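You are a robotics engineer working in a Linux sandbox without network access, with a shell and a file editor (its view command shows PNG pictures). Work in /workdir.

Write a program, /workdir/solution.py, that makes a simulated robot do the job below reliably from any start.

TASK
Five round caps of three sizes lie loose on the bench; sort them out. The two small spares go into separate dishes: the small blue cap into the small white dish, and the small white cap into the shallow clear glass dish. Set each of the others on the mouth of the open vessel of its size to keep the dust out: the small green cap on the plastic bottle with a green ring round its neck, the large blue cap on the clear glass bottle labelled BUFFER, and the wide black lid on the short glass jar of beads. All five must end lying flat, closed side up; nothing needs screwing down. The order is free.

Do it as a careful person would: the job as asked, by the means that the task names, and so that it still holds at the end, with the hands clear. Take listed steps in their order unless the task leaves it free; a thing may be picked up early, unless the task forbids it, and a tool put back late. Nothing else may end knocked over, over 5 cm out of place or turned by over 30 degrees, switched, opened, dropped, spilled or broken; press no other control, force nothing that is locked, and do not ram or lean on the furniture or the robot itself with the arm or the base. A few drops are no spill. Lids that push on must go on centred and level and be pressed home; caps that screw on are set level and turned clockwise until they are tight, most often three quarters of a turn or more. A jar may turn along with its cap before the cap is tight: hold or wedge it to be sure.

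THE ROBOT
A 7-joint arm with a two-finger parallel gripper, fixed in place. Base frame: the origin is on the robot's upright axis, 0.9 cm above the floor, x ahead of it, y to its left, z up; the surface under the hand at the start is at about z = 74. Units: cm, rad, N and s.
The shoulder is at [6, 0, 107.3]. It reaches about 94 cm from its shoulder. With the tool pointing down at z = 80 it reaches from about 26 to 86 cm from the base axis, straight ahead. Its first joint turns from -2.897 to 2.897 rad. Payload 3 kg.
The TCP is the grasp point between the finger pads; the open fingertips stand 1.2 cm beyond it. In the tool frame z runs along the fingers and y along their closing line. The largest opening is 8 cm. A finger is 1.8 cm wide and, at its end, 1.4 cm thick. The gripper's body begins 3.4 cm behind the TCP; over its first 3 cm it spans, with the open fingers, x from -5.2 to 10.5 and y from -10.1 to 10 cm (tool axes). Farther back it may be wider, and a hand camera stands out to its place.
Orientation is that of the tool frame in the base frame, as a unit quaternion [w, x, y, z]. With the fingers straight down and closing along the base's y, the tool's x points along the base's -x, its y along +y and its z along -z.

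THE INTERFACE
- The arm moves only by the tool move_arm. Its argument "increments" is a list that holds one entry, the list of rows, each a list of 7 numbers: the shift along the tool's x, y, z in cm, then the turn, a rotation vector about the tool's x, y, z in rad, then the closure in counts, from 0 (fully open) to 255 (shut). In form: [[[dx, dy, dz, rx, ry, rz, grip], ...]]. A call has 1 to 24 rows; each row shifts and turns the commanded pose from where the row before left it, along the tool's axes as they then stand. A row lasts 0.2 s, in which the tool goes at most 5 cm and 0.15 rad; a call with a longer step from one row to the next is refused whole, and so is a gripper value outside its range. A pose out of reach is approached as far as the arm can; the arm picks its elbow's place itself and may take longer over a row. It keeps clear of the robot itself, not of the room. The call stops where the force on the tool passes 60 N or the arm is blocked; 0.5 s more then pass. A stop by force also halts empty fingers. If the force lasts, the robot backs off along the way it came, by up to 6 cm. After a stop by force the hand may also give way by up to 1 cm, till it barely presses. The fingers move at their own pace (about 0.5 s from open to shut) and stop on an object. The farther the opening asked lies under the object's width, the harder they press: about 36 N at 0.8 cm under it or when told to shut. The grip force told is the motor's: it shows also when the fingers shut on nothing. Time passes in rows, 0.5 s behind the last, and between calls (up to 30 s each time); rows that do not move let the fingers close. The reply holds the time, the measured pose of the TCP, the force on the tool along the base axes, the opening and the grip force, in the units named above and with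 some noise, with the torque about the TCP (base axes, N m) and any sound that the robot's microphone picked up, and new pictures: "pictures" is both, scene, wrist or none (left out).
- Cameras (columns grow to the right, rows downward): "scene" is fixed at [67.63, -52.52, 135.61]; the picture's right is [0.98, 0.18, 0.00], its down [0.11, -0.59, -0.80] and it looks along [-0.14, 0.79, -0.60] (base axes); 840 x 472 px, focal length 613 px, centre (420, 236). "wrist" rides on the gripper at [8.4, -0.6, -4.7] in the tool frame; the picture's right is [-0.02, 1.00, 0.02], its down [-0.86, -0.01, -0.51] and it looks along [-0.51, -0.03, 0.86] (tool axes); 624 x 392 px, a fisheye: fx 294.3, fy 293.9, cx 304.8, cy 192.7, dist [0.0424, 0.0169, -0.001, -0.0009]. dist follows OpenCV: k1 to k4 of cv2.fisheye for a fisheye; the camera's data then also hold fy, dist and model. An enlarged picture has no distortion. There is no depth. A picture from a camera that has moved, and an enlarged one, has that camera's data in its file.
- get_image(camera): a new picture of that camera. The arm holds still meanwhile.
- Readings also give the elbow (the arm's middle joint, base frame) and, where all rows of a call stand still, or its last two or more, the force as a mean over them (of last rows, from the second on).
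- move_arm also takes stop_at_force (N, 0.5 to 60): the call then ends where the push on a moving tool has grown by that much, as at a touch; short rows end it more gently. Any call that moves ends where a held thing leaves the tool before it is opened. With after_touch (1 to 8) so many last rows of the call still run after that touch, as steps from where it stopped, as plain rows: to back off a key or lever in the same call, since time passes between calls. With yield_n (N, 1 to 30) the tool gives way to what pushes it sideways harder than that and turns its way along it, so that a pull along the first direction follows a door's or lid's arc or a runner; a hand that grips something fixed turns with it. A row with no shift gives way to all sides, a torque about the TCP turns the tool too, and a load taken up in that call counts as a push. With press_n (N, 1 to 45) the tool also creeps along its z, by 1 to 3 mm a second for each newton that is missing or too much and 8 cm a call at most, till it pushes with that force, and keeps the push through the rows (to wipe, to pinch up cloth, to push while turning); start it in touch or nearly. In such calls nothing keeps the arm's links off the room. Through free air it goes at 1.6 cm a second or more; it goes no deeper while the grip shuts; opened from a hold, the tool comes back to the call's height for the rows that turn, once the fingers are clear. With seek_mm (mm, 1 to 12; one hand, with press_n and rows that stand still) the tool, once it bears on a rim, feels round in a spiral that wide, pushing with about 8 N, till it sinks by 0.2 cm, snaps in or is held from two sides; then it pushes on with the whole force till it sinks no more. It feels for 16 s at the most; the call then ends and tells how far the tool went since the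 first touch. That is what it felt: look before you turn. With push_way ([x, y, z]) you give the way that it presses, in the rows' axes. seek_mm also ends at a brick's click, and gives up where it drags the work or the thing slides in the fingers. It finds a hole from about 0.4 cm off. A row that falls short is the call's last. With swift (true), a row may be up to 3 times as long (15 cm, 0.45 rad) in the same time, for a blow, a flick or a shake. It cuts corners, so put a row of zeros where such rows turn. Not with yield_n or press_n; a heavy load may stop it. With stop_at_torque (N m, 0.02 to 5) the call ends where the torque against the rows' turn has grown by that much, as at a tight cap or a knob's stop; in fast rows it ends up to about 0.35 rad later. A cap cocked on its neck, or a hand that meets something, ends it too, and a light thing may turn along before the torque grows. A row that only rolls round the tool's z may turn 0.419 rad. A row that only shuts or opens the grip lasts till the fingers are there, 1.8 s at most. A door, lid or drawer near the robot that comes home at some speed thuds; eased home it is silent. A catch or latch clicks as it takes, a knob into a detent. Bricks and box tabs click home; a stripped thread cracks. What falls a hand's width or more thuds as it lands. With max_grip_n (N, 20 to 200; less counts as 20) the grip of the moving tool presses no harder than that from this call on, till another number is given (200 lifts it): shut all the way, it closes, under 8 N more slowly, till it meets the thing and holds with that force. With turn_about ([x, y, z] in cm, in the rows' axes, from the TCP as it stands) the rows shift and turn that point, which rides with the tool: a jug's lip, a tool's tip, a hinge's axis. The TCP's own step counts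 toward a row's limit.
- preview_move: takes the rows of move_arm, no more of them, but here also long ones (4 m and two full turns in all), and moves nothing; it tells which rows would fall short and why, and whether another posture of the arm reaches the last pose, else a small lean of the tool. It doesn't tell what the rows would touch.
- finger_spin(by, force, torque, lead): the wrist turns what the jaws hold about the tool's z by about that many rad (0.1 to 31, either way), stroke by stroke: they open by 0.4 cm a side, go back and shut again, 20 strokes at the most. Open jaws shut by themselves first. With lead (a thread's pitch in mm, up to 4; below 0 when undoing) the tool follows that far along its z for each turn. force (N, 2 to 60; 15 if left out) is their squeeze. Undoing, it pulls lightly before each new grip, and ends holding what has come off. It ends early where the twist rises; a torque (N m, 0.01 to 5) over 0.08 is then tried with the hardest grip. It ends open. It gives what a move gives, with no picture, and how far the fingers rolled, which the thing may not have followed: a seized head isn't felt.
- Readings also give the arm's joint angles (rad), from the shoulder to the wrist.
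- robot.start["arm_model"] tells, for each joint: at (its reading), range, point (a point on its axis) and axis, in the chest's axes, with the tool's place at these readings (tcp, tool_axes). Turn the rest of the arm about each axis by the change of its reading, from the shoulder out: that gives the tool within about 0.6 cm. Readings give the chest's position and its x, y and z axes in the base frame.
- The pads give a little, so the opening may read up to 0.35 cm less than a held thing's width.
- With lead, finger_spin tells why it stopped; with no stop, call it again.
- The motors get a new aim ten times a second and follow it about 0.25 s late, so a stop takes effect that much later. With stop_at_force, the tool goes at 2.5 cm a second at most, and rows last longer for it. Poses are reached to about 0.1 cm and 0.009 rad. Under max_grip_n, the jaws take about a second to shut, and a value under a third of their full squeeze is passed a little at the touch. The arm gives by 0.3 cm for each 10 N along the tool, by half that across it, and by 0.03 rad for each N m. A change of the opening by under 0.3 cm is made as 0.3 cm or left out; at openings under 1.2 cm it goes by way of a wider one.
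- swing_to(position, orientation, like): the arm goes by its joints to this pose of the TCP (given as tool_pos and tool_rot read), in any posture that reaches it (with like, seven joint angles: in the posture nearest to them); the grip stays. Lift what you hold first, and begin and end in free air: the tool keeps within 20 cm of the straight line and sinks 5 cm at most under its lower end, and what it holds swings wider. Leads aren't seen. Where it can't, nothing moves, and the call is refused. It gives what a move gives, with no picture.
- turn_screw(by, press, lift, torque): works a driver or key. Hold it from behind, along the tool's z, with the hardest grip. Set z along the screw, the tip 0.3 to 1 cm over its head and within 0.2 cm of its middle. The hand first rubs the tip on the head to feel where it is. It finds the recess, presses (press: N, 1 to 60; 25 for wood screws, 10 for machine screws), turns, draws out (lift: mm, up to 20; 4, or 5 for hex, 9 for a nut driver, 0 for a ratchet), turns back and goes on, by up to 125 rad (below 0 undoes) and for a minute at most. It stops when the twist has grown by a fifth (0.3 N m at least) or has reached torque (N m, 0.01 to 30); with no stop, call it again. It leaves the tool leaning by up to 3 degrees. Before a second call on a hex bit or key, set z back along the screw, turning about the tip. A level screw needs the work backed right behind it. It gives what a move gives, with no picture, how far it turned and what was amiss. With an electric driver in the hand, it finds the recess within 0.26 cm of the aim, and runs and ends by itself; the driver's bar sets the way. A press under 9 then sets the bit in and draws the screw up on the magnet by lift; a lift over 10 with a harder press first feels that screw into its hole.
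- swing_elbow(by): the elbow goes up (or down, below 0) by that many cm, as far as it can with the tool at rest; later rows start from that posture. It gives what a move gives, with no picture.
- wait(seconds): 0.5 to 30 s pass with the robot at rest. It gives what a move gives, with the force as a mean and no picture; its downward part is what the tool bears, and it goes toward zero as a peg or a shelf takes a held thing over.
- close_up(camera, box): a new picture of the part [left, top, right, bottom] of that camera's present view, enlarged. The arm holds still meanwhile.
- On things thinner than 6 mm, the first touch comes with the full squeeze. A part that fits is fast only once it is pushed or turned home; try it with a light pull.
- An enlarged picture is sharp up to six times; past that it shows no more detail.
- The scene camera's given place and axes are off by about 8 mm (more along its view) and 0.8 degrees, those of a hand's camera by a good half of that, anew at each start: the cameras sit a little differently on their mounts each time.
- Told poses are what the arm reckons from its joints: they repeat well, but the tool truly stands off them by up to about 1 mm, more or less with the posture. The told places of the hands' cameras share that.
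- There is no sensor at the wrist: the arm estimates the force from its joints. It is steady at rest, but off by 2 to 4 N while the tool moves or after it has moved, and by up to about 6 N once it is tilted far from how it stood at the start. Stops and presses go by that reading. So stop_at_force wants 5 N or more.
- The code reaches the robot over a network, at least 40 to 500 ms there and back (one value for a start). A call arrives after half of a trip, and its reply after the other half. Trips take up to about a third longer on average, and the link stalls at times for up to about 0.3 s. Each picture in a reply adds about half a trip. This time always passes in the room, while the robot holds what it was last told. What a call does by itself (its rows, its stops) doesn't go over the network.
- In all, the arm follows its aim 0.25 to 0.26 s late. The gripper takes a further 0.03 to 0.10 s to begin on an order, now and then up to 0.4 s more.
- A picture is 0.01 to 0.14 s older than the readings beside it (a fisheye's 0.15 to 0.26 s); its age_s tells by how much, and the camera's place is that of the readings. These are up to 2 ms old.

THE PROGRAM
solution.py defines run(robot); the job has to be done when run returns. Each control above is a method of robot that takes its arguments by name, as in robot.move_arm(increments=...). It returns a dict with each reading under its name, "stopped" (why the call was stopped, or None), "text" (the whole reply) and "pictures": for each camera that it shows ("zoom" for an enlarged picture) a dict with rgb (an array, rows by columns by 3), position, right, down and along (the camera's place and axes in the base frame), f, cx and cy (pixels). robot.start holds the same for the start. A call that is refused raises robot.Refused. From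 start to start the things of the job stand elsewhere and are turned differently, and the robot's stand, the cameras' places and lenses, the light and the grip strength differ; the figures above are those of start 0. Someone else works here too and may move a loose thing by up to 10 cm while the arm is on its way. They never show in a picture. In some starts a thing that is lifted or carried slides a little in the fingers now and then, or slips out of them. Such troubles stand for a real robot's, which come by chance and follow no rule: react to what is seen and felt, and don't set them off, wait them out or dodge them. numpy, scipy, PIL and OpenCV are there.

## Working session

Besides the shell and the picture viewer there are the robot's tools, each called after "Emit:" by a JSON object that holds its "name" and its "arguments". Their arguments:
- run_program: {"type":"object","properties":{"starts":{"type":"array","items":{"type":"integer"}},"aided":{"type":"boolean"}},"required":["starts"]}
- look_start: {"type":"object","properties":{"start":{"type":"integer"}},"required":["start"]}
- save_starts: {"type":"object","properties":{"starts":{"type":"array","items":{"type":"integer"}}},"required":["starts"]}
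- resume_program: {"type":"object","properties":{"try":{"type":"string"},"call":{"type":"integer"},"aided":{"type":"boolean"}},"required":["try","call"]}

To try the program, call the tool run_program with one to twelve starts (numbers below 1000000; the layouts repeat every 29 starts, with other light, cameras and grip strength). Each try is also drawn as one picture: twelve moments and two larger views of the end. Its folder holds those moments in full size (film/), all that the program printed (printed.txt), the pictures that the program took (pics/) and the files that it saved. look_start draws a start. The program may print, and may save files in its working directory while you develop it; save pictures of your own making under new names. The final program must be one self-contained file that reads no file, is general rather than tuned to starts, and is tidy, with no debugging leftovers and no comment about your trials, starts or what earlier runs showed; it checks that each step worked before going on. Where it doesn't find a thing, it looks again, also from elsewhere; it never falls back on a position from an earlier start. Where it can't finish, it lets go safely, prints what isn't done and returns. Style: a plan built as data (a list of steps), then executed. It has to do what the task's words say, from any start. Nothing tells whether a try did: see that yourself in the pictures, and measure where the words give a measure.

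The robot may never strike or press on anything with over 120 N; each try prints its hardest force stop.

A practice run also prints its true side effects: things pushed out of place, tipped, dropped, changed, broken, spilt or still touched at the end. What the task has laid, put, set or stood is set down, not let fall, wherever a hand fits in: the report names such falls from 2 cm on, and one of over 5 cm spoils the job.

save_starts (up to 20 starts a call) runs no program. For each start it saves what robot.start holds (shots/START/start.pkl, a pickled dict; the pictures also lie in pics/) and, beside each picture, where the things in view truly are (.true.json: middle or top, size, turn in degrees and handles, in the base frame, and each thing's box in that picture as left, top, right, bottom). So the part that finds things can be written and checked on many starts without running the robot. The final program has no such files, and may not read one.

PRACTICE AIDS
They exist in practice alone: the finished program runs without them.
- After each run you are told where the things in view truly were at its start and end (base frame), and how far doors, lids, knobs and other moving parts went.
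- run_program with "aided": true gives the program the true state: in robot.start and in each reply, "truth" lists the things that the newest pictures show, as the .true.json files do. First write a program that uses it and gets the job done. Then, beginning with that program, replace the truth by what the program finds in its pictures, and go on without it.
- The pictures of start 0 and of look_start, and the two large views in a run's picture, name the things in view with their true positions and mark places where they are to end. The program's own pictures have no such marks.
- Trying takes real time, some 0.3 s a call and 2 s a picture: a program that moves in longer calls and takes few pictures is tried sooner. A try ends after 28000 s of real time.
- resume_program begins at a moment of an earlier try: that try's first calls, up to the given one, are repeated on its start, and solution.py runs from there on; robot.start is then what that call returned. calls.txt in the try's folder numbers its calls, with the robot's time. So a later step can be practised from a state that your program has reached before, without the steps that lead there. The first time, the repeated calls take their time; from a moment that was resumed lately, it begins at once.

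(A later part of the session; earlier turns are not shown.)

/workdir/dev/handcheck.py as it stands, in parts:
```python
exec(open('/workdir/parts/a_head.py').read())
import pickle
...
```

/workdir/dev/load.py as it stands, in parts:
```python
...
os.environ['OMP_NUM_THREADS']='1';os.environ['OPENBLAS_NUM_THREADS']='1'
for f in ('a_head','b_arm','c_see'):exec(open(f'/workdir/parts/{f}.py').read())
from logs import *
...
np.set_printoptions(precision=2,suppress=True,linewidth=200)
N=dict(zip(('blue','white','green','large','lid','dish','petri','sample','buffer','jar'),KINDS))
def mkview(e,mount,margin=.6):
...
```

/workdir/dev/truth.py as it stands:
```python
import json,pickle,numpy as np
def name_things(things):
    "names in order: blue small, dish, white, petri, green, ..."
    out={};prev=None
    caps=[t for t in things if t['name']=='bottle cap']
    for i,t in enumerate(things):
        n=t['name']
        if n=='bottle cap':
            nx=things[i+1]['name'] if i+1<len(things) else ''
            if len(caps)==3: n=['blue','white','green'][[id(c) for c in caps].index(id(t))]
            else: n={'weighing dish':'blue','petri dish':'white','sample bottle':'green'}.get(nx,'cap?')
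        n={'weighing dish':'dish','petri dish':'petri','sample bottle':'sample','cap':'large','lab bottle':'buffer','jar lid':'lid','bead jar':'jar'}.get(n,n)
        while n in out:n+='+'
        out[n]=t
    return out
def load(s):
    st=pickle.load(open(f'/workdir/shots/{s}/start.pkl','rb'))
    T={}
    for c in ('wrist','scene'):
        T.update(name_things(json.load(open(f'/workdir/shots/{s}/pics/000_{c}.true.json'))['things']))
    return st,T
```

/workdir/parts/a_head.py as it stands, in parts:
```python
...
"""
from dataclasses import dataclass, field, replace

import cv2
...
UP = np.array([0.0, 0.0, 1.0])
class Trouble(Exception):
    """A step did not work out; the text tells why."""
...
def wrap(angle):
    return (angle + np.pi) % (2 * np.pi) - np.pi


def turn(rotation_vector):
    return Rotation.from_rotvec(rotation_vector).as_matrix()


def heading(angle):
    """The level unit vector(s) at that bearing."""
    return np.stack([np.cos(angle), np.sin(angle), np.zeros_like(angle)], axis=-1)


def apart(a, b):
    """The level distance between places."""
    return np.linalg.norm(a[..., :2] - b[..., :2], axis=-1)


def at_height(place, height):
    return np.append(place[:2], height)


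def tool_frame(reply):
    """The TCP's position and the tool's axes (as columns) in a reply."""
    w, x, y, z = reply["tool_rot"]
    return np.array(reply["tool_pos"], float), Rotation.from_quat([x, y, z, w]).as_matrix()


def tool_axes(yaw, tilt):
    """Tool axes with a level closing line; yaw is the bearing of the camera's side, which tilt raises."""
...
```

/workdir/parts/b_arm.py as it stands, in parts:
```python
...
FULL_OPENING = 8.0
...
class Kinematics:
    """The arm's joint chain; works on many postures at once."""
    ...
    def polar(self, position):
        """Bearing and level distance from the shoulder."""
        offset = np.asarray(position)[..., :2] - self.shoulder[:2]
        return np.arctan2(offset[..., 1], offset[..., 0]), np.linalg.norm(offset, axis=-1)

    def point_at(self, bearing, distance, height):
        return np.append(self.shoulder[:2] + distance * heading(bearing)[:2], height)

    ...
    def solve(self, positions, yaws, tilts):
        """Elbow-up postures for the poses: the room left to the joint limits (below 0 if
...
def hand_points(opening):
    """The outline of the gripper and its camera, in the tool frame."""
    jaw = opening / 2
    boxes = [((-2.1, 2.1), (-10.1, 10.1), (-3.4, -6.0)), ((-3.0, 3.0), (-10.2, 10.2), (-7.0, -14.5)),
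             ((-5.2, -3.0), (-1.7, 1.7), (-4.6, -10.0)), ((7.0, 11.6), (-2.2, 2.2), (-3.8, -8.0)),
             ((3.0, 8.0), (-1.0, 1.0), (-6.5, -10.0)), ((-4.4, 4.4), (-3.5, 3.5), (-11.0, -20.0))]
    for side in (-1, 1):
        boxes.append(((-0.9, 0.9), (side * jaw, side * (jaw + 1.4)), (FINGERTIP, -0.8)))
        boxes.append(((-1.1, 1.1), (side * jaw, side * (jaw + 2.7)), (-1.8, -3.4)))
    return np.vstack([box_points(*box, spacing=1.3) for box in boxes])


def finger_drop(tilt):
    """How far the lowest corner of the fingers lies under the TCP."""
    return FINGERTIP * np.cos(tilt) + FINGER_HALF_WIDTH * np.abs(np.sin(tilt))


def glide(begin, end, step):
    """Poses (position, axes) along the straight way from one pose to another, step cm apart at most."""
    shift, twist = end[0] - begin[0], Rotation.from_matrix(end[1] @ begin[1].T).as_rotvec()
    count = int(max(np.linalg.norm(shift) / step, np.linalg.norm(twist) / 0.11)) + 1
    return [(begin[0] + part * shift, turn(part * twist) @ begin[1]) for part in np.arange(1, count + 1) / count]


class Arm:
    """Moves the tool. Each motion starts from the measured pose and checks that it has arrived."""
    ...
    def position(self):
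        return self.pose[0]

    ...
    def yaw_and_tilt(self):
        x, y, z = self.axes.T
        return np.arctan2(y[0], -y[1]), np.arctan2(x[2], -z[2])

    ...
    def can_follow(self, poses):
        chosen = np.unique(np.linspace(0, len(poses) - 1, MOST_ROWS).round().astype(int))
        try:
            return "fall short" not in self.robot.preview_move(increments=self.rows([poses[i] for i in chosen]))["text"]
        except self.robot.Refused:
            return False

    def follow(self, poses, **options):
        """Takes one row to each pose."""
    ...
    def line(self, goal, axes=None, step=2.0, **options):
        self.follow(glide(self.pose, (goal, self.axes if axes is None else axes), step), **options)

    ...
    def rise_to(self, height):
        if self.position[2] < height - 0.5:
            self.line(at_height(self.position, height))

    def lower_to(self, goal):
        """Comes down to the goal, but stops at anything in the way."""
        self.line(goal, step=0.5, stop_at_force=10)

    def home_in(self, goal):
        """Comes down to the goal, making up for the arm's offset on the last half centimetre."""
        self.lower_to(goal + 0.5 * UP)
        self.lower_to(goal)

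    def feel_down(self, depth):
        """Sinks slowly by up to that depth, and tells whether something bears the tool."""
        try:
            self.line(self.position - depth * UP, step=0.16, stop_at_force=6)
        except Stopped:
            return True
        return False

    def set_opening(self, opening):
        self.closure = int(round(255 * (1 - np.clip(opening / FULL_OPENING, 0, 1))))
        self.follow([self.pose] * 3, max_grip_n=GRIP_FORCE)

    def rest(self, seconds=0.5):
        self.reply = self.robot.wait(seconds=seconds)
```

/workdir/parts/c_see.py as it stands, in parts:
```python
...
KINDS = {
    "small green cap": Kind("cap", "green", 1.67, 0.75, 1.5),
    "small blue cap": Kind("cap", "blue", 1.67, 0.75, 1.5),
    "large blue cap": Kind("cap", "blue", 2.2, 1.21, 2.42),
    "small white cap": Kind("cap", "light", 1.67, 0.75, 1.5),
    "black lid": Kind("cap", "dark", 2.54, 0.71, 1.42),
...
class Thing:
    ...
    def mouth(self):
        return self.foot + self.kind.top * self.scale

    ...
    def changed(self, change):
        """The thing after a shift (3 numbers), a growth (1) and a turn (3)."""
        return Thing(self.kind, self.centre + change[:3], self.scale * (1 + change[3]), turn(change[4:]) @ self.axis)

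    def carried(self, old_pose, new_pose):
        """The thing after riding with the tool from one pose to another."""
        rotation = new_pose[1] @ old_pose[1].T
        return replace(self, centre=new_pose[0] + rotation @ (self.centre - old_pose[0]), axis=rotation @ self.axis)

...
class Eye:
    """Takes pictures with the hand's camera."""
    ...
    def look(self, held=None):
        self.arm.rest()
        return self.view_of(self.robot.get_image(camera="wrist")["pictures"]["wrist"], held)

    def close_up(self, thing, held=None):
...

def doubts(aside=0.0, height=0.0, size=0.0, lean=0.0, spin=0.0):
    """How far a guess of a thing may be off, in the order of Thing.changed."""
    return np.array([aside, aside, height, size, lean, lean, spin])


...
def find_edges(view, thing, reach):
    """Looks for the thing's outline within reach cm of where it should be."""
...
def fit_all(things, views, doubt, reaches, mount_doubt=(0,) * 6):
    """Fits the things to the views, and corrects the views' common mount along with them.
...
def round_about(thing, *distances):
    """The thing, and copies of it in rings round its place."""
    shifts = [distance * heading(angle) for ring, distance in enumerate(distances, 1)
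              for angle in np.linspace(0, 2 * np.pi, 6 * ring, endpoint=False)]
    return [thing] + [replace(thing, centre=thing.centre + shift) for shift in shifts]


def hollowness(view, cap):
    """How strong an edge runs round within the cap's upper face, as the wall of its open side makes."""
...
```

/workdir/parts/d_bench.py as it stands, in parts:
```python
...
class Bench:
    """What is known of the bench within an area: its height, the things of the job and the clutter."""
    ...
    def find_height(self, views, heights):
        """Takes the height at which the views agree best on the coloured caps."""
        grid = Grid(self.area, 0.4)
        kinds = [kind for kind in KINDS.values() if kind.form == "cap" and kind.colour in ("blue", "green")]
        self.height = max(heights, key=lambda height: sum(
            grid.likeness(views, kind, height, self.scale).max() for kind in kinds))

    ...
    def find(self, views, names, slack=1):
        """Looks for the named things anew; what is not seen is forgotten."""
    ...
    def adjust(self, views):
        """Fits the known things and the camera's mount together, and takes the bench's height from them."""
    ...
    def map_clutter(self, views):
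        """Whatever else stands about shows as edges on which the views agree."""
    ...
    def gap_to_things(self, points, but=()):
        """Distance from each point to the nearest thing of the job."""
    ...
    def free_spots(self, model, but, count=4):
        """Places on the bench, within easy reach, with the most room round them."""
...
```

```bash
cd /workdir && cat > parts/e_job.py <<'E'
# ---------------------------------------------------------------- the job

YAWS = np.radians(np.arange(0, 360, 6))
TILTS = np.radians(np.arange(-15, 51, 5))
BOWL_TILT = np.radians(21)          # a steeper hand could not bring a cap close to the bowl's floor
TURNING_TILTS = np.radians([52, 30, 5, -15, -32])
LOOK_BACK = 6.0                     # from this far back, the camera looks down past the fingers
JAW_ROOM = 1.4                      # how much wider than a cap the jaws open
ROOMY, TIGHT = 1.0, 0.2             # marks of attitudes, roughly their gap to the nearest thing
SEAT_TRIES = [np.zeros(3), *0.1 * heading(np.arange(6) * np.pi / 3), *0.2 * heading(np.arange(10) * np.pi / 5), np.zeros(3)]

# Viewpoints: bearing off the middle of the work, distance from the shoulder, the hand's roll, its tilt.
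FIRST_LOOKS = [(bearing, 46, -np.pi, 0.45) for bearing in np.linspace(-0.6, 0.6, 5)]
MORE_LOOKS = ([(bearing, 70, -np.pi, 0.7) for bearing in np.linspace(0.52, -0.52, 6)]
              + [(bearing, 57, -np.pi, 0.6) for bearing in np.linspace(-0.62, 0.62, 6)]
              + [(0.3, 55, -1.6, 0.3), (0.15, 56, 0.0, 0.5), (-0.15, 60, 0.0, 0.0), (-0.3, 55, 1.5, 0.3)])


def grip_point(cap, bite, yaw, tilt):
    """Where the TCP goes so that the fingers reach that far down the cap's side."""
    tip = np.maximum(cap.half_height - bite - 1.2 * np.abs(np.sin(tilt)), 0.3 - cap.half_height)
    return cap.centre + np.multiply.outer(tip + finger_drop(tilt), UP) - 0.5 * np.sin(tilt)[..., None] * heading(yaw)


def bite_for(home):
    """The fingers do not fit into the bowl, so its cap is held by the very top."""
    return 0.65 if home.kind.form == "bowl" else 1.4


def on_mouth(cap, home):
    """The cap as it stands, level, with its lower edge at the height of the mouth."""
    return replace(cap, centre=at_height(home.centre, home.mouth + cap.depth / 2), axis=UP)


class Job:
    """Carries out the steps of the plan; a step that does not work out raises Trouble."""

    def __init__(self, robot):
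        self.arm = Arm(robot)
        self.model = self.arm.model
        self.eye = Eye(robot, self.arm)
        self.start_height = self.arm.position[2]
        scene = robot.start["pictures"]["scene"]
        drop = self.start_height - 33 - scene["position"][2]
        self.bearing = self.model.polar(scene["position"] + np.multiply(scene["along"], drop / scene["along"][2]))[0]
        corners = [self.model.point_at(self.bearing + bearing, distance, 0)[:2]
                   for bearing in np.linspace(-1.1, 1.1, 9) for distance in (25, 104)]
        self.bench = Bench(np.array([np.min(corners, 0), np.max(corners, 0)]))
        self.placed = {}        # cap: home, for the caps that are set down there
        self.grip = None        # the held cap's name, the cap, and the tool's pose when it was measured
        self.stale = True       # whether things may stand otherwise than when last surveyed

    @property
    def travel_height(self):
        if self.bench.height is None:
            return self.start_height
        return self.bench.height + self.bench.scale * max(kind.top for kind in KINDS.values()) + 6.5

    @property
    def held(self):
        """The cap in the fingers, where it is now."""
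        return self.grip and self.grip[1].carried(self.grip[2], self.arm.pose)

    @property
    def level_tilt(self):
        """The tilt at which the held cap is level."""
        x, _, z = self.held.axis @ self.arm.axes
        return wrap(2 * np.arctan2(x, -z)) / 2

    def tool_for(self, centre, yaw, tilt):
        """Where the TCP is when the held cap's middle is there."""
        return centre - tool_axes(yaw, tilt) @ ((self.held.centre - self.arm.position) @ self.arm.axes)

    # ------------------------------------------------------------ looking

    def tour(self, looks, height, swing=0.0):
        """Pictures from those of the viewpoints that are in reach."""
        self.arm.rise_to(self.travel_height)
        views = []
        for bearing, distance, roll, tilt in looks:
            bearing += self.bearing + swing
            route = self.arm.route(self.model.point_at(bearing, distance, height), bearing + np.pi - roll, tilt)
            if self.arm.can_follow(route):
                self.arm.follow(route)
                views.append(self.eye.look())
        if len(views) < 2:
            raise Trouble("the viewpoints are out of reach")
        return views

    def find_bench(self):
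        """Finds the bench's height and the camera's true place by the coloured caps; gives the views."""
        bench, views = self.bench, [self.eye.look()]
        caps = [name for name, kind in KINDS.items() if kind.form == "cap"]
        for swing in (0.0, 0.45, -0.45):
            views += self.tour(FIRST_LOOKS, self.start_height - 2, swing)
            bench.find_height(views, self.start_height - np.arange(20, 52))
            bench.find(views, [name for name in caps if KINDS[name].colour in ("blue", "green")], slack=3)
            if bench.things:
                bench.adjust(views)
            if len(bench.things) >= 2:
                bearings = [self.model.polar(thing.centre)[0] for thing in bench.things.values()]
                self.bearing = (self.bearing + np.mean(bearings)) / 2
                views += self.tour(MORE_LOOKS, self.travel_height + 6)
                bench.adjust(views)
                bench.find(views, caps, slack=2)
                bench.adjust(views)
                return views
            bench.height = None
        raise Trouble("no caps are to be seen")

    def survey(self):
        """Finds all that is not yet done with; what does not show is looked for from other places too."""
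        bench = self.bench
        names = [name for name in KINDS if name not in self.placed and name not in self.placed.values()]
        first_time = bench.height is None
        views = self.find_bench() if first_time else self.tour(FIRST_LOOKS + MORE_LOOKS, self.travel_height + 6)
        bench.find(views, names)
        missing = [name for name in names if name not in bench.things]
        if missing:
            views = self.tour(FIRST_LOOKS + MORE_LOOKS, self.travel_height + 3, swing=0.1)
            bench.find(views, missing)
        elif first_time:
            bench.adjust(views)
        bench.stands += [thing.centre for thing in bench.things.values()]
        bench.map_clutter(views)
        self.stale = False

    def known(self, name):
        if name not in self.bench.things:
            raise Trouble(f"the {name} is not to be found")
        return self.bench.things[name]

    def pinpoint(self, name, views):
        """Adds a close view of the thing to the views, and measures it by them."""
        guess = self.known(name)
        views.append(self.eye.close_up(guess, self.held))
        doubt = doubts(aside=0.5, height=0.15, size=0.03, spin=0.2)
        guess, support = best_fit(round_about(guess, 0.7), views[:1], doubt)
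        thing, supports = fit_all([guess], views, doubt, (0.4, 0.2, 0.12))[0]
        in_sight = find_edges(views[-1], thing, 0.12).sought > 30
        if support < 0.5 or (in_sight and supports[-1] < 0.25):
            raise Trouble(f"the {name} is no longer where it was seen")
        self.bench.things[name] = thing
        return thing

    def check_vessels(self):
        """Makes sure that the open vessels in sight stand where the hand's way was planned for."""
        view = self.eye.look(self.held)
        for name, thing in self.bench.things.items():
            if (thing.kind.form == "vessel" and name not in self.placed.values() and apart(thing.centre, view.position) < 22
                    and find_edges(view, thing, 0.6).sought > 60 and fit(thing, [view], doubts(0.5, 0.3))[1] < 0.3):
                raise Trouble(f"the {name} is no longer where it was seen")

    def check_grip(self):
        """Measures how the cap sits in the fingers now."""
        name, cap = self.grip[0], self.held
        views = [self.eye.close_up(cap)]
        if abs(self.arm.width - 2 * cap.radius) > 0.7:
            raise Trouble(f"the {name} is not in the fingers")
        seen, support = fit(cap, views, doubts(aside=0.1, height=0.1), (0.2, 0.12))
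        if support < 0.85 or np.linalg.norm(seen.centre - cap.centre) > 0.15:
            turned = [replace(cap, axis=turn(angle * self.arm.axes[:, 1]) @ cap.axis) for angle in (0, 0.3, -0.3, 0.6, -0.6)]
            slid, slid_support = best_fit(turned, views, doubts(aside=0.5, height=0.5, lean=0.2, spin=0.2))
            if slid_support > support:
                seen, support = slid, slid_support
        if support > 0.55:
            self.grip = name, seen, self.arm.pose

    # ------------------------------------------------------------ choosing the hand's attitude

    def marks(self, tool_at, tilts, opening, but):
        """For each tilt and yaw, how good that attitude is at the place tool_at(yaw, tilt); -inf if out of reach."""
        tilts, yaws = (grid.ravel() for grid in np.meshgrid(tilts, YAWS, indexing="ij"))
        low = tool_at(yaws, tilts)
        high = low * (1, 1, 0) + self.travel_height * UP
        room, joints = self.model.solve(low, yaws, tilts)
        for positions in (high, high - LOOK_BACK * heading(yaws)):
            room = np.minimum(room, self.model.solve(positions, yaws, tilts)[0])
        marks, reached = np.full(len(yaws), -np.inf), room > 0.08
        hand = low[reached, None] + hand_points(opening) @ tool_axes(yaws[reached], tilts[reached]).transpose(0, 2, 1)
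        forearm = np.linspace(joints[reached, 4], joints[reached, 3], 6, axis=1)
        things, clutter = (np.minimum(gap(hand).min(1), gap(forearm).min(1) - 8) for gap in (
            lambda points: self.bench.gap_to_things(points, but), self.bench.gap_to_clutter))
        gap = np.minimum.reduce([things, np.maximum(clutter, 0.5 + 0.2 * clutter), forearm[..., 2].min(1) - 7 - self.bench.height])
        marks[reached] = np.minimum(gap, 1.4) + 0.04 * np.minimum(gap, 6) + 0.5 * (np.minimum(room[reached], 0.5) - 0.5)
        return marks.reshape(-1, len(YAWS))

    def go_over(self, tool_at, tilt, marks):
        """Travels to where the camera looks down on the place, in the best yaw that the arm accepts."""
        self.arm.rise_to(self.travel_height)
        for index in np.argsort(-marks)[:min(12, (marks > TIGHT).sum())]:
            yaw = YAWS[index]
            low, axes = tool_at(yaw, tilt), tool_axes(yaw, tilt)
            high = at_height(low, self.travel_height)
            route = self.arm.route(high - LOOK_BACK * heading(yaw), yaw, tilt)
            if self.arm.can_follow(route + glide((high, axes), (low, axes), 3.0)):
                self.arm.follow(route)
                self.check_vessels()
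                return yaw
        raise Trouble("no attitude of the hand reaches there")

    def come_down(self, goal):
        """From the place of the look, goes over the goal and down to it."""
        self.arm.line(at_height(goal, self.arm.position[2]))
        self.arm.lower_to(goal)

    def choose_grip(self, name, home_name):
        """The tilt for taking the cap, the marks of the yaws, and whether this grip will do for its home."""
        cap, home = self.known(name), self.known(home_name)
        bite, opening = bite_for(home), 2 * cap.radius + JAW_ROOM
        taking = self.marks(partial(grip_point, cap, bite), TILTS, opening, [name])
        if cap.lean > 0.8:
            taking[:, np.abs(heading(YAWS) @ cap.axis) < np.cos(0.08)] = -np.inf
            best = (taking.max(1) + 2 * np.abs(TILTS - 0.35)).argmax()
            return TILTS[best], taking[best], False
        seated = on_mouth(cap, home).changed(-home.kind.sink * np.eye(7)[2])
        putting = self.marks(partial(grip_point, seated, bite), TILTS, opening, [name, home_name])
        if home.kind.form == "bowl" and putting[TILTS < BOWL_TILT].max() > TIGHT:
            putting[TILTS > BOWL_TILT] = -np.inf
        both = np.minimum(taking.max(1), putting.max(1))
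        direct = both.max() > min(ROOMY, taking.max() - 0.3, putting.max() - 0.3)
        if min(taking.max(), putting.max()) < TIGHT:
            raise Trouble("there is no room or reach for the hand")
        best = ((both if direct else taking.max(1)) - 0.5 * np.abs(TILTS)).argmax()
        return TILTS[best], taking[best], direct

    # ------------------------------------------------------------ handling

    def grasp(self, name, bite, yaw, tilt):
        """Lowers the open fingers round the cap and shuts them."""
        cap = self.known(name)
        self.arm.home_in(grip_point(cap, bite, yaw, tilt))
        self.arm.set_opening(0)
        if abs(self.arm.width - 2 * cap.radius) > 0.45:
            self.arm.set_opening(2 * cap.radius + JAW_ROOM)
            raise Trouble(f"the fingers did not close on the {name}")
        self.grip = name, self.bench.things.pop(name), self.arm.pose
        self.arm.line(self.arm.position + 2 * UP, step=0.7)

    def let_go(self, room=JAW_ROOM):
        """Opens the fingers; the cap is taken to stay where it is."""
        name, cap = self.grip[0], self.held
        self.arm.set_opening(self.arm.width + room)
        self.grip, self.bench.things[name] = None, cap

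    def set_on_bench(self):
        """Lowers the held cap till the bench bears it, and lets go."""
        self.arm.lower_to(self.arm.position - (self.held.centre[2] - self.held.half_height - self.bench.height - 0.6) * UP)
        if not self.arm.feel_down(1.6):
            raise Trouble("the bench is not felt under the cap")
        self.arm.line(self.arm.position + 0.3 * UP)
        name, cap = self.grip[0], self.held
        self.let_go()
        settled = replace(cap, axis=UP if cap.lean < 1.3 else heading(self.arm.yaw_and_tilt[0]))
        self.bench.things[name] = replace(settled, centre=at_height(cap.centre, self.bench.height + settled.half_height))

    def lay_aside(self):
        """Lays the held cap on a free spot, from where it can be taken in any way."""
        name, cap = self.grip[0], self.held
        tilt, opening = np.clip(self.level_tilt, TILTS[0], TILTS[-1]), 2 * cap.radius + JAW_ROOM
        options = []
        for spot in self.bench.free_spots(self.model, [name]):
            tool_at = partial(self.tool_for, spot + cap.radius * UP)
            marks = self.marks(tool_at, [tilt, *TURNING_TILTS], opening, [name])
            options.append((min(marks[0].max(), max(marks[1:].min(0).max(), ROOMY)), tool_at, marks[0]))
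        _, tool_at, marks = max(options, key=lambda option: option[0])
        yaw = self.go_over(tool_at, tilt, marks)
        self.come_down(tool_at(yaw, tilt) + 2 * UP)
        self.check_grip()
        self.set_on_bench()

    def turn_over(self, name):
        """Rights a cap that lies open side up by two quarter turns; tells whether there was room for that."""
        cap, steep = self.known(name), TURNING_TILTS[0]
        tool_at = partial(grip_point, cap, cap.radius)
        marks = self.marks(tool_at, TURNING_TILTS, 2 * cap.radius + JAW_ROOM, [name]).min(0)
        if marks.max() < ROOMY:
            return False
        yaw = self.go_over(tool_at, steep, marks)
        cap = self.pinpoint(name, [])
        self.come_down(grip_point(cap, cap.radius, yaw, steep) + UP)
        for _ in range(2):
            self.arm.line(grip_point(self.known(name), cap.radius, yaw, steep) + UP, tool_axes(yaw, steep))
            self.grasp(name, cap.radius, yaw, steep)
            self.arm.line(self.arm.position + UP, tool_axes(yaw, self.lowest_tilt(yaw)))
            self.set_on_bench()
        return True

    def lowest_tilt(self, yaw):
        """How far the hand can tilt toward its camera and still set the held cap on the bench."""
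        for tilt in np.radians(np.arange(-38, 0)):
            axes = tool_axes(yaw, tilt)
            cap = self.held.carried(self.arm.pose, (np.zeros(3), axes))
            if (hand_points(0) @ axes[2]).min() > cap.centre[2] - cap.half_height + 0.2:
                break
        return tilt

    # ------------------------------------------------------------ the steps

    def take(self, name, home):
        """Picks the cap up, closed side up and in a grip that will do for its home."""
        for _ in range(5):
            if self.stale:
                self.survey()
            tilt, marks, direct = self.choose_grip(name, home)
            cap, bite, views = self.known(name), bite_for(self.known(home)) if direct else 1.4, []
            yaw = self.go_over(partial(grip_point, cap, bite), tilt, marks)
            self.arm.set_opening(2 * cap.radius + JAW_ROOM)
            cap = self.pinpoint(name, views)
            open_side_up = cap.lean < 0.8 and hollowness(views[0], cap) > HOLLOW
            if open_side_up and self.turn_over(name):
                continue
            self.come_down(grip_point(cap, bite, yaw, tilt) + (cap.half_height + 3) * UP)
            self.pinpoint(name, views)
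            self.grasp(name, bite, yaw, tilt)
            self.check_grip()
            if direct and not open_side_up:
                return
            self.lay_aside()
        raise Trouble(f"the {name} could not be taken the right way up")

    def put(self, name, home_name):
        """Carries the held cap to its home, sets it down and draws the hand up."""
        home, views = self.known(home_name), []
        tilt = self.level_tilt
        tool_at = partial(self.tool_for, on_mouth(self.held, home).centre - home.kind.sink * UP)
        yaw = self.go_over(tool_at, tilt, self.marks(tool_at, [tilt], self.arm.width + JAW_ROOM, [home_name])[0])
        home = self.pinpoint(home_name, views)
        self.come_down(self.tool_for(on_mouth(self.held, home).centre, yaw, tilt) + 4 * UP)
        home = self.pinpoint(home_name, views)
        sink = home.kind.sink * home.scale
        for shift in SEAT_TRIES:
            self.arm.line(at_height(self.arm.position, self.tool_for(on_mouth(self.held, home).centre, yaw, tilt)[2] + 1.5))
            self.check_grip()
            if abs(self.level_tilt - tilt) > 0.03:
                tilt = self.level_tilt
                self.arm.line(self.tool_for(on_mouth(self.held, home).centre, yaw, tilt) + 1.5 * UP, tool_axes(yaw, tilt))
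            rim = self.arm.position + on_mouth(self.held, home).centre - self.held.centre + shift
            if home.kind.form == "bowl":
                self.arm.home_in(at_height(rim, home.mouth + 0.2 + finger_drop(tilt)))
                break
            self.arm.home_in(rim + 0.45 * UP)
            if not self.arm.feel_down(sink + 1.5):
                raise Trouble(f"the {home_name} is not felt under the {name}")
            if rim[2] - self.arm.position[2] > sink / 2:
                break
        self.let_go(0.8 if home.kind.form == "dish" else JAW_ROOM)
        self.placed[name] = home_name
        self.arm.line(self.arm.position + 4 * UP, step=0.7)
        self.arm.rise_to(self.travel_height)
        self.arm.line(self.arm.position - LOOK_BACK * heading(yaw))

    def confirm(self, name, home_name):
        """Makes sure that the cap lies in or on its home, flat and closed side up."""
        home = self.known(home_name)
        cap = on_mouth(self.known(name), home).changed(-home.kind.sink * home.scale * np.eye(7)[2])
        if apart(cap.centre, self.arm.position) > LOOK_BACK + 2:
            bearing, distance = self.model.polar(cap.centre)
            self.arm.rise_to(self.travel_height)
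            self.arm.follow(self.arm.route(self.model.point_at(bearing, np.clip(distance - 9, 44, 80), self.travel_height + 2),
                                           bearing, np.interp(distance, (50, 85), (0.3, 0.8))))
        view = self.eye.close_up(cap)
        seen, support = best_fit(round_about(cap, 0.8, 1.7), [view], doubts(aside=0.6, height=0.2, lean=0.08))
        leeway = 0.5 if home.kind.form == "vessel" else home.radius - cap.radius
        if support < 0.5 or apart(seen.centre, cap.centre) > leeway:
            del self.placed[name]
            raise Trouble(f"the {name} is not seen at the {home_name}")
        if seen.lean > 0.25 or hollowness(view, seen) > HOLLOW:
            del self.placed[name]
            raise Trouble(f"the {name} does not lie flat with its closed side up")

    def withdraw(self):
        """Brings the hand up and back, clear of everything."""
        self.arm.rise_to(self.travel_height)
        bearing, _ = self.model.polar(self.arm.position)
        self.arm.follow(self.arm.route(self.model.point_at(bearing, 48, self.travel_height + 8), self.arm.yaw_and_tilt[0], 0.0))

    def recover(self):
        """After a trouble: frees the hand, laying a cap that it still holds on the bench."""
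        self.stale = True
        self.arm.rest(1.0)
        if self.grip and self.arm.width < 1.0:
            self.grip = None
        self.arm.rise_to(self.travel_height)
        if self.grip:
            self.survey()
            self.lay_aside()
        self.arm.rise_to(self.travel_height)
        self.arm.set_opening(FULL_OPENING)


# ---------------------------------------------------------------- the plan

GOALS = [("small blue cap", "white dish"), ("small white cap", "glass dish"), ("black lid", "bead jar"),
         ("large blue cap", "buffer bottle"), ("small green cap", "plastic bottle")]
MOST_ATTEMPTS = 5


def steps_for(goal):
    return [("take", goal), ("put", goal), ("confirm", goal)]


def make_plan():
    """The steps, each the name of a method of Job with its arguments."""
    sorting = [step for goal in GOALS for step in steps_for(goal)]
    review = [("confirm", goal) for goal in reversed(GOALS[:-1])]
    return [("survey", ())] + sorting + review + [("withdraw", ())]


def run(robot):
    job, plan, failures = Job(robot), make_plan(), Counter()
    while plan:
        action, goal = plan.pop(0)
        try:
            getattr(job, action)(*goal)
        except (Trouble, robot.Refused) as trouble:
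            print(f"Step '{' '.join((action, *goal[:1]))}' failed: {trouble}")
            failures[goal] += 1
            again = failures[goal] < MOST_ATTEMPTS
            if goal:
                plan = [("recover", ())] + again * steps_for(goal) + [step for step in plan if step[1] != goal]
            else:
                plan = [(action, ())] + plan if again else []
    undone = [f"the {cap} is not on or in the {home}" for cap, home in GOALS if cap not in job.placed]
    print("Not done: " + "; ".join(undone) if undone else "All five caps are sorted.")
E
python3 - <<'E'
s=open('parts/a_head.py').read()
s=s.replace("from dataclasses import dataclass, field, replace\n","from collections import Counter\nfrom dataclasses import dataclass, field, replace\nfrom functools import partial\n")
open('parts/a_head.py','w').write(s)
s=open('parts/c_see.py').read()
s=s.replace('''

def doubts(''','''HOLLOW = 1.0      # a cap's face with more hollowness than this is its open side


def doubts(''',1)
open('parts/c_see.py','w').write(s)
s=open('parts/b_arm.py').read()
s=s.replace("((7.0, 11.6), (-2.2, 2.2), (-3.8, -8.0)),","((7.0, 10.5), (-2.2, 2.2), (-3.8, -5.0)),\n             ((7.0, 11.6), (-2.2, 2.2), (-5.0, -8.0)),")
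open('parts/b_arm.py','w').write(s)
s=open('parts/e_job.py').read()
s=s.replace("views.append(self.eye.look())","views.append(self.eye.look(self.held))")
s=s.replace('''        names = [name for name in KINDS if name not in self.placed and name not in self.placed.values()]
''','''        names = [name for name in KINDS if name not in (*self.placed, *self.placed.values(), self.grip and self.grip[0])]
''')
open('parts/e_job.py','w').write(s)
E
cat > dev/tail.py <<'E'


# ======== development wrapper
import pickle as _pk, contextlib as _cl, time as _tm, traceback as _tb
_N=dict(zip(('green','blue','large','white','lid','dish','petri','sample','buffer','jar'),KINDS));_n={v:k for k,v in _N.items()}
_T={};_LOG=[];_S={}
def _name(things,T):
    caps=[t for t in things if t['name']=='bottle cap']
    for t in things:
        n=t['name']
        if 'size' not in t: continue
        if n=='bottle cap':
            if len(caps)==3: n=['blue','white','green'][[id(c) for c in caps].index(id(t))]
            else:
                j=_S.get('job');P={k:np.array(T[k]['centre']) for k in('blue','white','green') if k in T}
                if j and j.grip and _n[j.grip[0]] in P:P[_n[j.grip[0]]]=j.arm.position
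                if not P:continue
                n=min(P,key=lambda k:np.linalg.norm(P[k]-t['centre']))
        n={'weighing dish':'dish','petri dish':'petri','sample bottle':'sample','cap':'large','lab bottle':'buffer','jar lid':'lid','bead jar':'jar'}.get(n,n)
        if n not in _N: n+=str(np.round(t['centre'][:2]))
        if n in T and np.linalg.norm(np.array(T[n]['centre'])-t['centre'])>.6 and abs(T[n]['centre'][2]-t['centre'][2])<.2:print('   TRUTH MOVED',n,T[n]['centre'],t['centre'],t['tilt'])
        T[n]=t
def _err(name,t):
    o=f'{_n[name]} {t.centre} s={t.scale:.3f} lean={np.degrees(t.lean):.1f}'
    if _n[name] in _T:
        u=_T[_n[name]];o+=f" err {t.centre[:2]-u['centre'][:2]} z {(t.centre[2]-u['centre'][2]) if t.kind.form=='cap' else t.mouth-u['foot_top_z'][1]:.2f} tilt {u['tilt']}"
    return o
class _Robot:
    def __init__(s,r):s.r=r;s.start=r.start;s.Refused=r.Refused;s.last=r.start;s.keep(r.start);s.n=0
    def keep(s,r):
        if 'tool_pos' in r:s.last=r
        _name(r.get('truth') or [],_T)
        for c,P in (r.get('pictures') or {}).items():
            P=dict(P);P['rgb']=cv2.imencode('.png',P['rgb'])[1];j=_S.get('job')
            _LOG.append(dict(tag=_S.get('tag','start'),cam=c,pic=P,T=dict(_T),tool=tool_frame(s.last),width=s.last['width'],mount=j.eye.mount.copy() if j else np.zeros(6)))
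    def __getattr__(s,k):
        def f(**a):
            r=getattr(s.r,k)(**a);s.keep(r);s.n+=1
            if k=='preview_move' and 'fall short' in r['text']:print('   PREVIEW',r['text'][:200])
            if r.get('stopped'):print('   STOP',r['stopped'][:110],r['tool_pos'],r['ft_force'],r['width'])
            return r
        return f
def _trace(name,after=None):
    f=getattr(Job,name)
    def g(self,*a,**k):
        old=_S.get('tag');_S['tag']=name+' '+' '.join(_n[x] for x in a if isinstance(x,str));_S['job']=self
        if after is None:print(_S['tag'],'| t=%.0f call %d pic %d'%(self.arm.reply['clock'],self.arm.robot.n,len(_LOG)),flush=True)
        try:r=f(self,*a,**k)
        finally:_S['tag']=old
        if after:print('  ',name,after(self,a,r),flush=True)
        return r
    setattr(Job,name,g)
for _k in('take','put','confirm','recover','lay_aside','turn_over','withdraw','grasp'):_trace(_k)
_trace('survey',lambda j,a,r:f"mount {j.eye.mount[:3]} {np.degrees(j.eye.mount[3:])} bench {j.bench.height:.2f} scale {j.bench.scale:.3f} missing {[n for n in KINDS if n not in j.bench.things]}\n      "+'\n      '.join(_err(n,t) for n,t in j.bench.things.items()))
_trace('pinpoint',lambda j,a,r:_err(a[0],r)+f' sup {np.array([find_edges(v,r,.12).support(r) for v in a[1]])} pic {len(_LOG)-1}'+(f' hollow {hollowness(a[1][-1],r):.2f}' if r.kind.form=='cap' else ''))
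_trace('check_grip',lambda j,a,r:_err(j.grip[0],j.held)+f' local {(j.held.centre-j.arm.position)@j.arm.axes} level {np.degrees(j.level_tilt):.1f} w {j.arm.width} sup {_S.get("sup"):.2f} pic {len(_LOG)-1}')
_trace('choose_grip',lambda j,a,r:f'tilt {np.degrees(r[0]):.0f} mark {r[1].max():.2f} direct {r[2]}')
_trace('go_over',lambda j,a,r:f'roll {j.model.roll(j.model.polar(j.arm.position)[0],r):.2f} tilt {np.degrees(a[1]):.0f} mark {a[2].max():.2f}')
_trace('let_go',lambda j,a,r:f'at {j.arm.position}')
_fd=Arm.feel_down
def _feel(s,d):
    z=s.position[2];r=_fd(s,d);print('   feel',r,'%.2f'%(z-s.position[2]-.45));return r
Arm.feel_down=_feel
_fit=fit
def fit(*a,**k):
    r=_fit(*a,**k);_S['sup']=r[1];return r
_bf=best_fit
def best_fit(g,v,d):
    r=_bf(g,v,d)
    if _S['tag'].startswith(('confirm','check_grip')):print('   best_fit',r[0].centre-g[0].centre,'lean %.1f sup %.2f hollow %.2f'%(np.degrees(r[0].lean),r[1],hollowness(v[0],r[0])))
    return r
_run=run
def run(robot):
    np.set_printoptions(precision=2,suppress=True,linewidth=200)
    with open('out.txt','w') as f,_cl.redirect_stdout(f):
        try:_run(_Robot(robot))
        except Exception:_tb.print_exc(file=f)
        finally:_pk.dump(_LOG,open('log.pkl','wb'))
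    L=open('out.txt').read().splitlines()
    print('\n'.join([l[:150] for l in L if l.startswith('Step')][:6]+L[-1:]))
E
cat > build.sh <<'E'
#!/bin/bash
cd /workdir; cat parts/*.py "$@" > solution.py; python3 -c "import solution" ; rm -rf __pycache__
E
chmod +x build.sh; ./build.sh dev/tail.py; sed -i "s/('a_head','b_arm','c_see')/('a_head','b_arm','c_see','d_bench','e_job')/; s/N=dict(zip(('blue','white','green','large','lid'/N=dict(zip(('green','blue','large','white','lid'/" dev/load.py
cd dev; cat > t6.py <<'E'
exec(open('load.py').read())
from truth import load
st,T=load(0);K=Kinematics(st)
L=np.array(FIRST_LOOKS[:1]+MORE_LOOKS[:1]+MORE_LOOKS[6:7]+MORE_LOOKS[12:])
for z in(97,101,108,116,120,127):
    print(z,K.solve(np.array([K.point_at(b,r,z) for b,r,_,_ in L]),L[:,0]+np.pi-L[:,2],L[:,3])[0])
print(len(hand_points(5)))
E
python3 t6.py
```

```text
97 [0.25 0.51 0.51 0.87 1.28 1.05 0.89]
101 [0.28 0.51 0.51 0.9  1.32 1.08 0.86]
108 [0.36 0.51 0.51 0.99 1.35 1.18 0.8 ]
116 [0.51 0.51 0.51 1.15 1.15 1.35 0.75]
120 [0.51 0.51 0.51 1.24 1.03 1.45 0.73]
127 [0.51 0.51 0.51 1.45 0.47 1.24 0.68]
1252
```

Emit:
{"name": "run_program", "arguments": {"starts": [0,12], "aided": true}}

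```text
start 0: the program ran to its end; ended at 1621 s after 1201 calls; force stops 0; side effects: none; picture: runs/010_start0/film.png
truly, at the start (base frame, cm): bottle cap middle [67.8, 9.5, 74.7], turned -61.0 degrees; weighing dish middle [81.9, -2.9, 75.1], turned 161.0 degrees; bottle cap middle [35.4, 42.8, 74.7], turned -63.0 degrees; petri dish middle [26.6, 51.3, 74.6], turned -19.0 degrees; bottle cap middle [42.0, 35.1, 74.7], turned -71.0 degrees; sample bottle middle [41.8, 64.8, 81.4], turned -122.0 degrees; cap middle [55.0, 31.1, 75.2], turned -64.0 degrees; lab bottle middle [60.2, 53.4, 80.3], turned -70.0 degrees; jar lid middle [59.7, 16.2, 74.7], turned -96.0 degrees; bead jar middle [73.6, 18.7, 78.3], turned -141.0 degrees; lab beaker middle [75.2, 38.7, 78.5], turned 3.0 degrees
truly, at the end (base frame, cm): bottle cap middle [81.7, -2.8, 75.1], turned -174.0 degrees; weighing dish middle [81.9, -2.9, 75.1], turned 161.0 degrees; bottle cap middle [26.5, 51.2, 75.1], turned -57.0 degrees; petri dish middle [26.6, 51.3, 74.6], turned -19.0 degrees; bottle cap middle [41.8, 64.9, 88.6], turned -17.0 degrees; sample bottle middle [41.8, 64.9, 81.4], turned -122.0 degrees; cap middle [60.8, 53.6, 86.5], turned 89.0 degrees; lab bottle middle [60.8, 53.6, 80.3], turned -71.0 degrees; jar lid middle [73.6, 18.7, 82.6], turned 108.0 degrees; bead jar middle [73.6, 18.7, 78.3], turned -141.0 degrees
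truly, parts that move: top bench drawer slides from 0 (shut) to 445 (open) mm: 0 at the start, 0 to 0 on the way, 0 at the end; stirrer plate heat dial turns from 270 (shut) to 0 (open) degrees: 270 at the start, 270 to 270 on the way, 270 at the end; lab balance tare button slides from 0 (shut) to 2 (open) mm: -0 at the start, -0 to -0 on the way, -0 at the end; stirrer plate stir dial turns from 0 (shut) to 180 (open) degrees: 0 at the start, 0 to 0 on the way, 0 at the end; lab balance side door slides from 0 (shut) to 101 (open) mm: 0 at the start, 0 to 0 on the way, 0 at the end; left glassware cupboard door turns from 0 (shut) to 108 (open) degrees: 0 at the start, 0 to 0 on the way, 0 at the end; dial turns from 0 (shut) to 355 (open) degrees: 0 at the start, 0 to 0 on the way, 0 at the end; right glassware cupboard door turns from 0 (shut) to 108 (open) degrees: 0 at the start, 0 to 0 on the way, 0 at the end
Step 'confirm large blue cap' failed: the large blue cap is not seen at the buffer bottle
Step 'take large blue cap' failed: the large blue cap is not to be found
Step 'take large blue cap' failed: the large blue cap is not to be found
Step 'take large blue cap' failed: the large blue cap is not to be found
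Step 'take large blue cap' failed: the large blue cap is not to be found
Not done: the large blue cap is not on or in the buffer bottle

start 12: the program ran to its end; ended at 216 s after 149 calls; force stops 0; side effects: sample/cap is still touched; picture: runs/010_start12/film.png
truly, at the start (base frame, cm): bottle cap middle [43.6, 28.0, 83.2], turned 8.0 degrees; weighing dish middle [68.9, 12.3, 83.6], turned -133.0 degrees; bottle cap middle [14.8, 49.0, 83.2], turned -21.0 degrees; petri dish middle [10.4, 81.6, 83.1], turned -21.0 degrees; bottle cap middle [25.0, 43.5, 83.2], turned -66.0 degrees; sample bottle middle [3.0, 63.2, 90.6], turned -102.0 degrees; cap middle [23.8, 34.9, 83.8], turned -31.0 degrees; lab bottle middle [13.5, 57.5, 89.5], turned -38.0 degrees; jar lid middle [34.4, 36.7, 83.2], turned -34.0 degrees; bead jar middle [26.3, 51.7, 87.2], turned 22.0 degrees; lab beaker middle [39.1, 56.3, 87.5], turned 89.0 degrees
truly, at the end (base frame, cm): bottle cap middle [68.8, 12.3, 83.7], turned 3.0 degrees; weighing dish middle [68.9, 12.3, 83.6], turned -133.0 degrees; bottle cap middle [14.7, 49.1, 85.2], turned -22.0 degrees; petri dish middle [10.4, 81.6, 83.1], turned -21.0 degrees; bottle cap middle [25.0, 43.5, 83.2], turned -66.0 degrees; sample bottle middle [3.0, 63.2, 90.6], turned -102.0 degrees; cap middle [23.8, 34.9, 83.8], turned -31.0 degrees; lab bottle middle [13.5, 57.5, 89.5], turned -38.0 degrees; jar lid middle [34.4, 36.7, 83.2], turned -34.0 degrees; bead jar middle [26.3, 51.7, 87.2], turned 22.0 degrees; top bench drawer middle [9.6, 68.7, 70.9], slid to 0.0 (shut 0.0, open 49.3); lab beaker middle [39.1, 56.3, 87.5], turned 89.0 degrees; lab beaker middle [49.4, 54.7, 87.5], turned -27.0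 degrees; second bench drawer middle [9.6, 68.7, 56.9], slid to 0.0 (shut 0.0, open 49.3); stirrer plate stir dial middle [40.5, 83.2, 87.6], turned to 0.0 degrees (shut 0.0, open 180.0); stirrer plate heat dial middle [33.2, 89.1, 87.6], turned to 270.0 degrees (shut 270.0, open 0.0)
truly, parts that move: top bench drawer slides from 0 (shut) to 493 (open) mm: 0 at the start, 0 to 0 on the way, 0 at the end; stirrer plate heat dial turns from 270 (shut) to 0 (open) degrees: 270 at the start, 270 to 270 on the way, 270 at the end; lab balance tare button slides from 0 (shut) to 2 (open) mm: -0 at the start, -0 to -0 on the way, -0 at the end; stirrer plate stir dial turns from 0 (shut) to 180 (open) degrees: 0 at the start, 0 to 0 on the way, 0 at the end; burette stopcock turns from 0 (shut) to 90 (open) degrees: 0 at the start, 0 to 0 on the way, 0 at the end; left glassware cupboard door turns from 0 (shut) to 108 (open) degrees: 0 at the start, 0 to 0 on the way, 0 at the end; dial turns from 0 (shut) to 355 (open) degrees: 0 at the start, 0 to 0 on the way, 0 at the end; second bench drawer slides from 0 (shut) to 493 (open) mm: 0 at the start, 0 to 0 on the way, 0 at the end
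```

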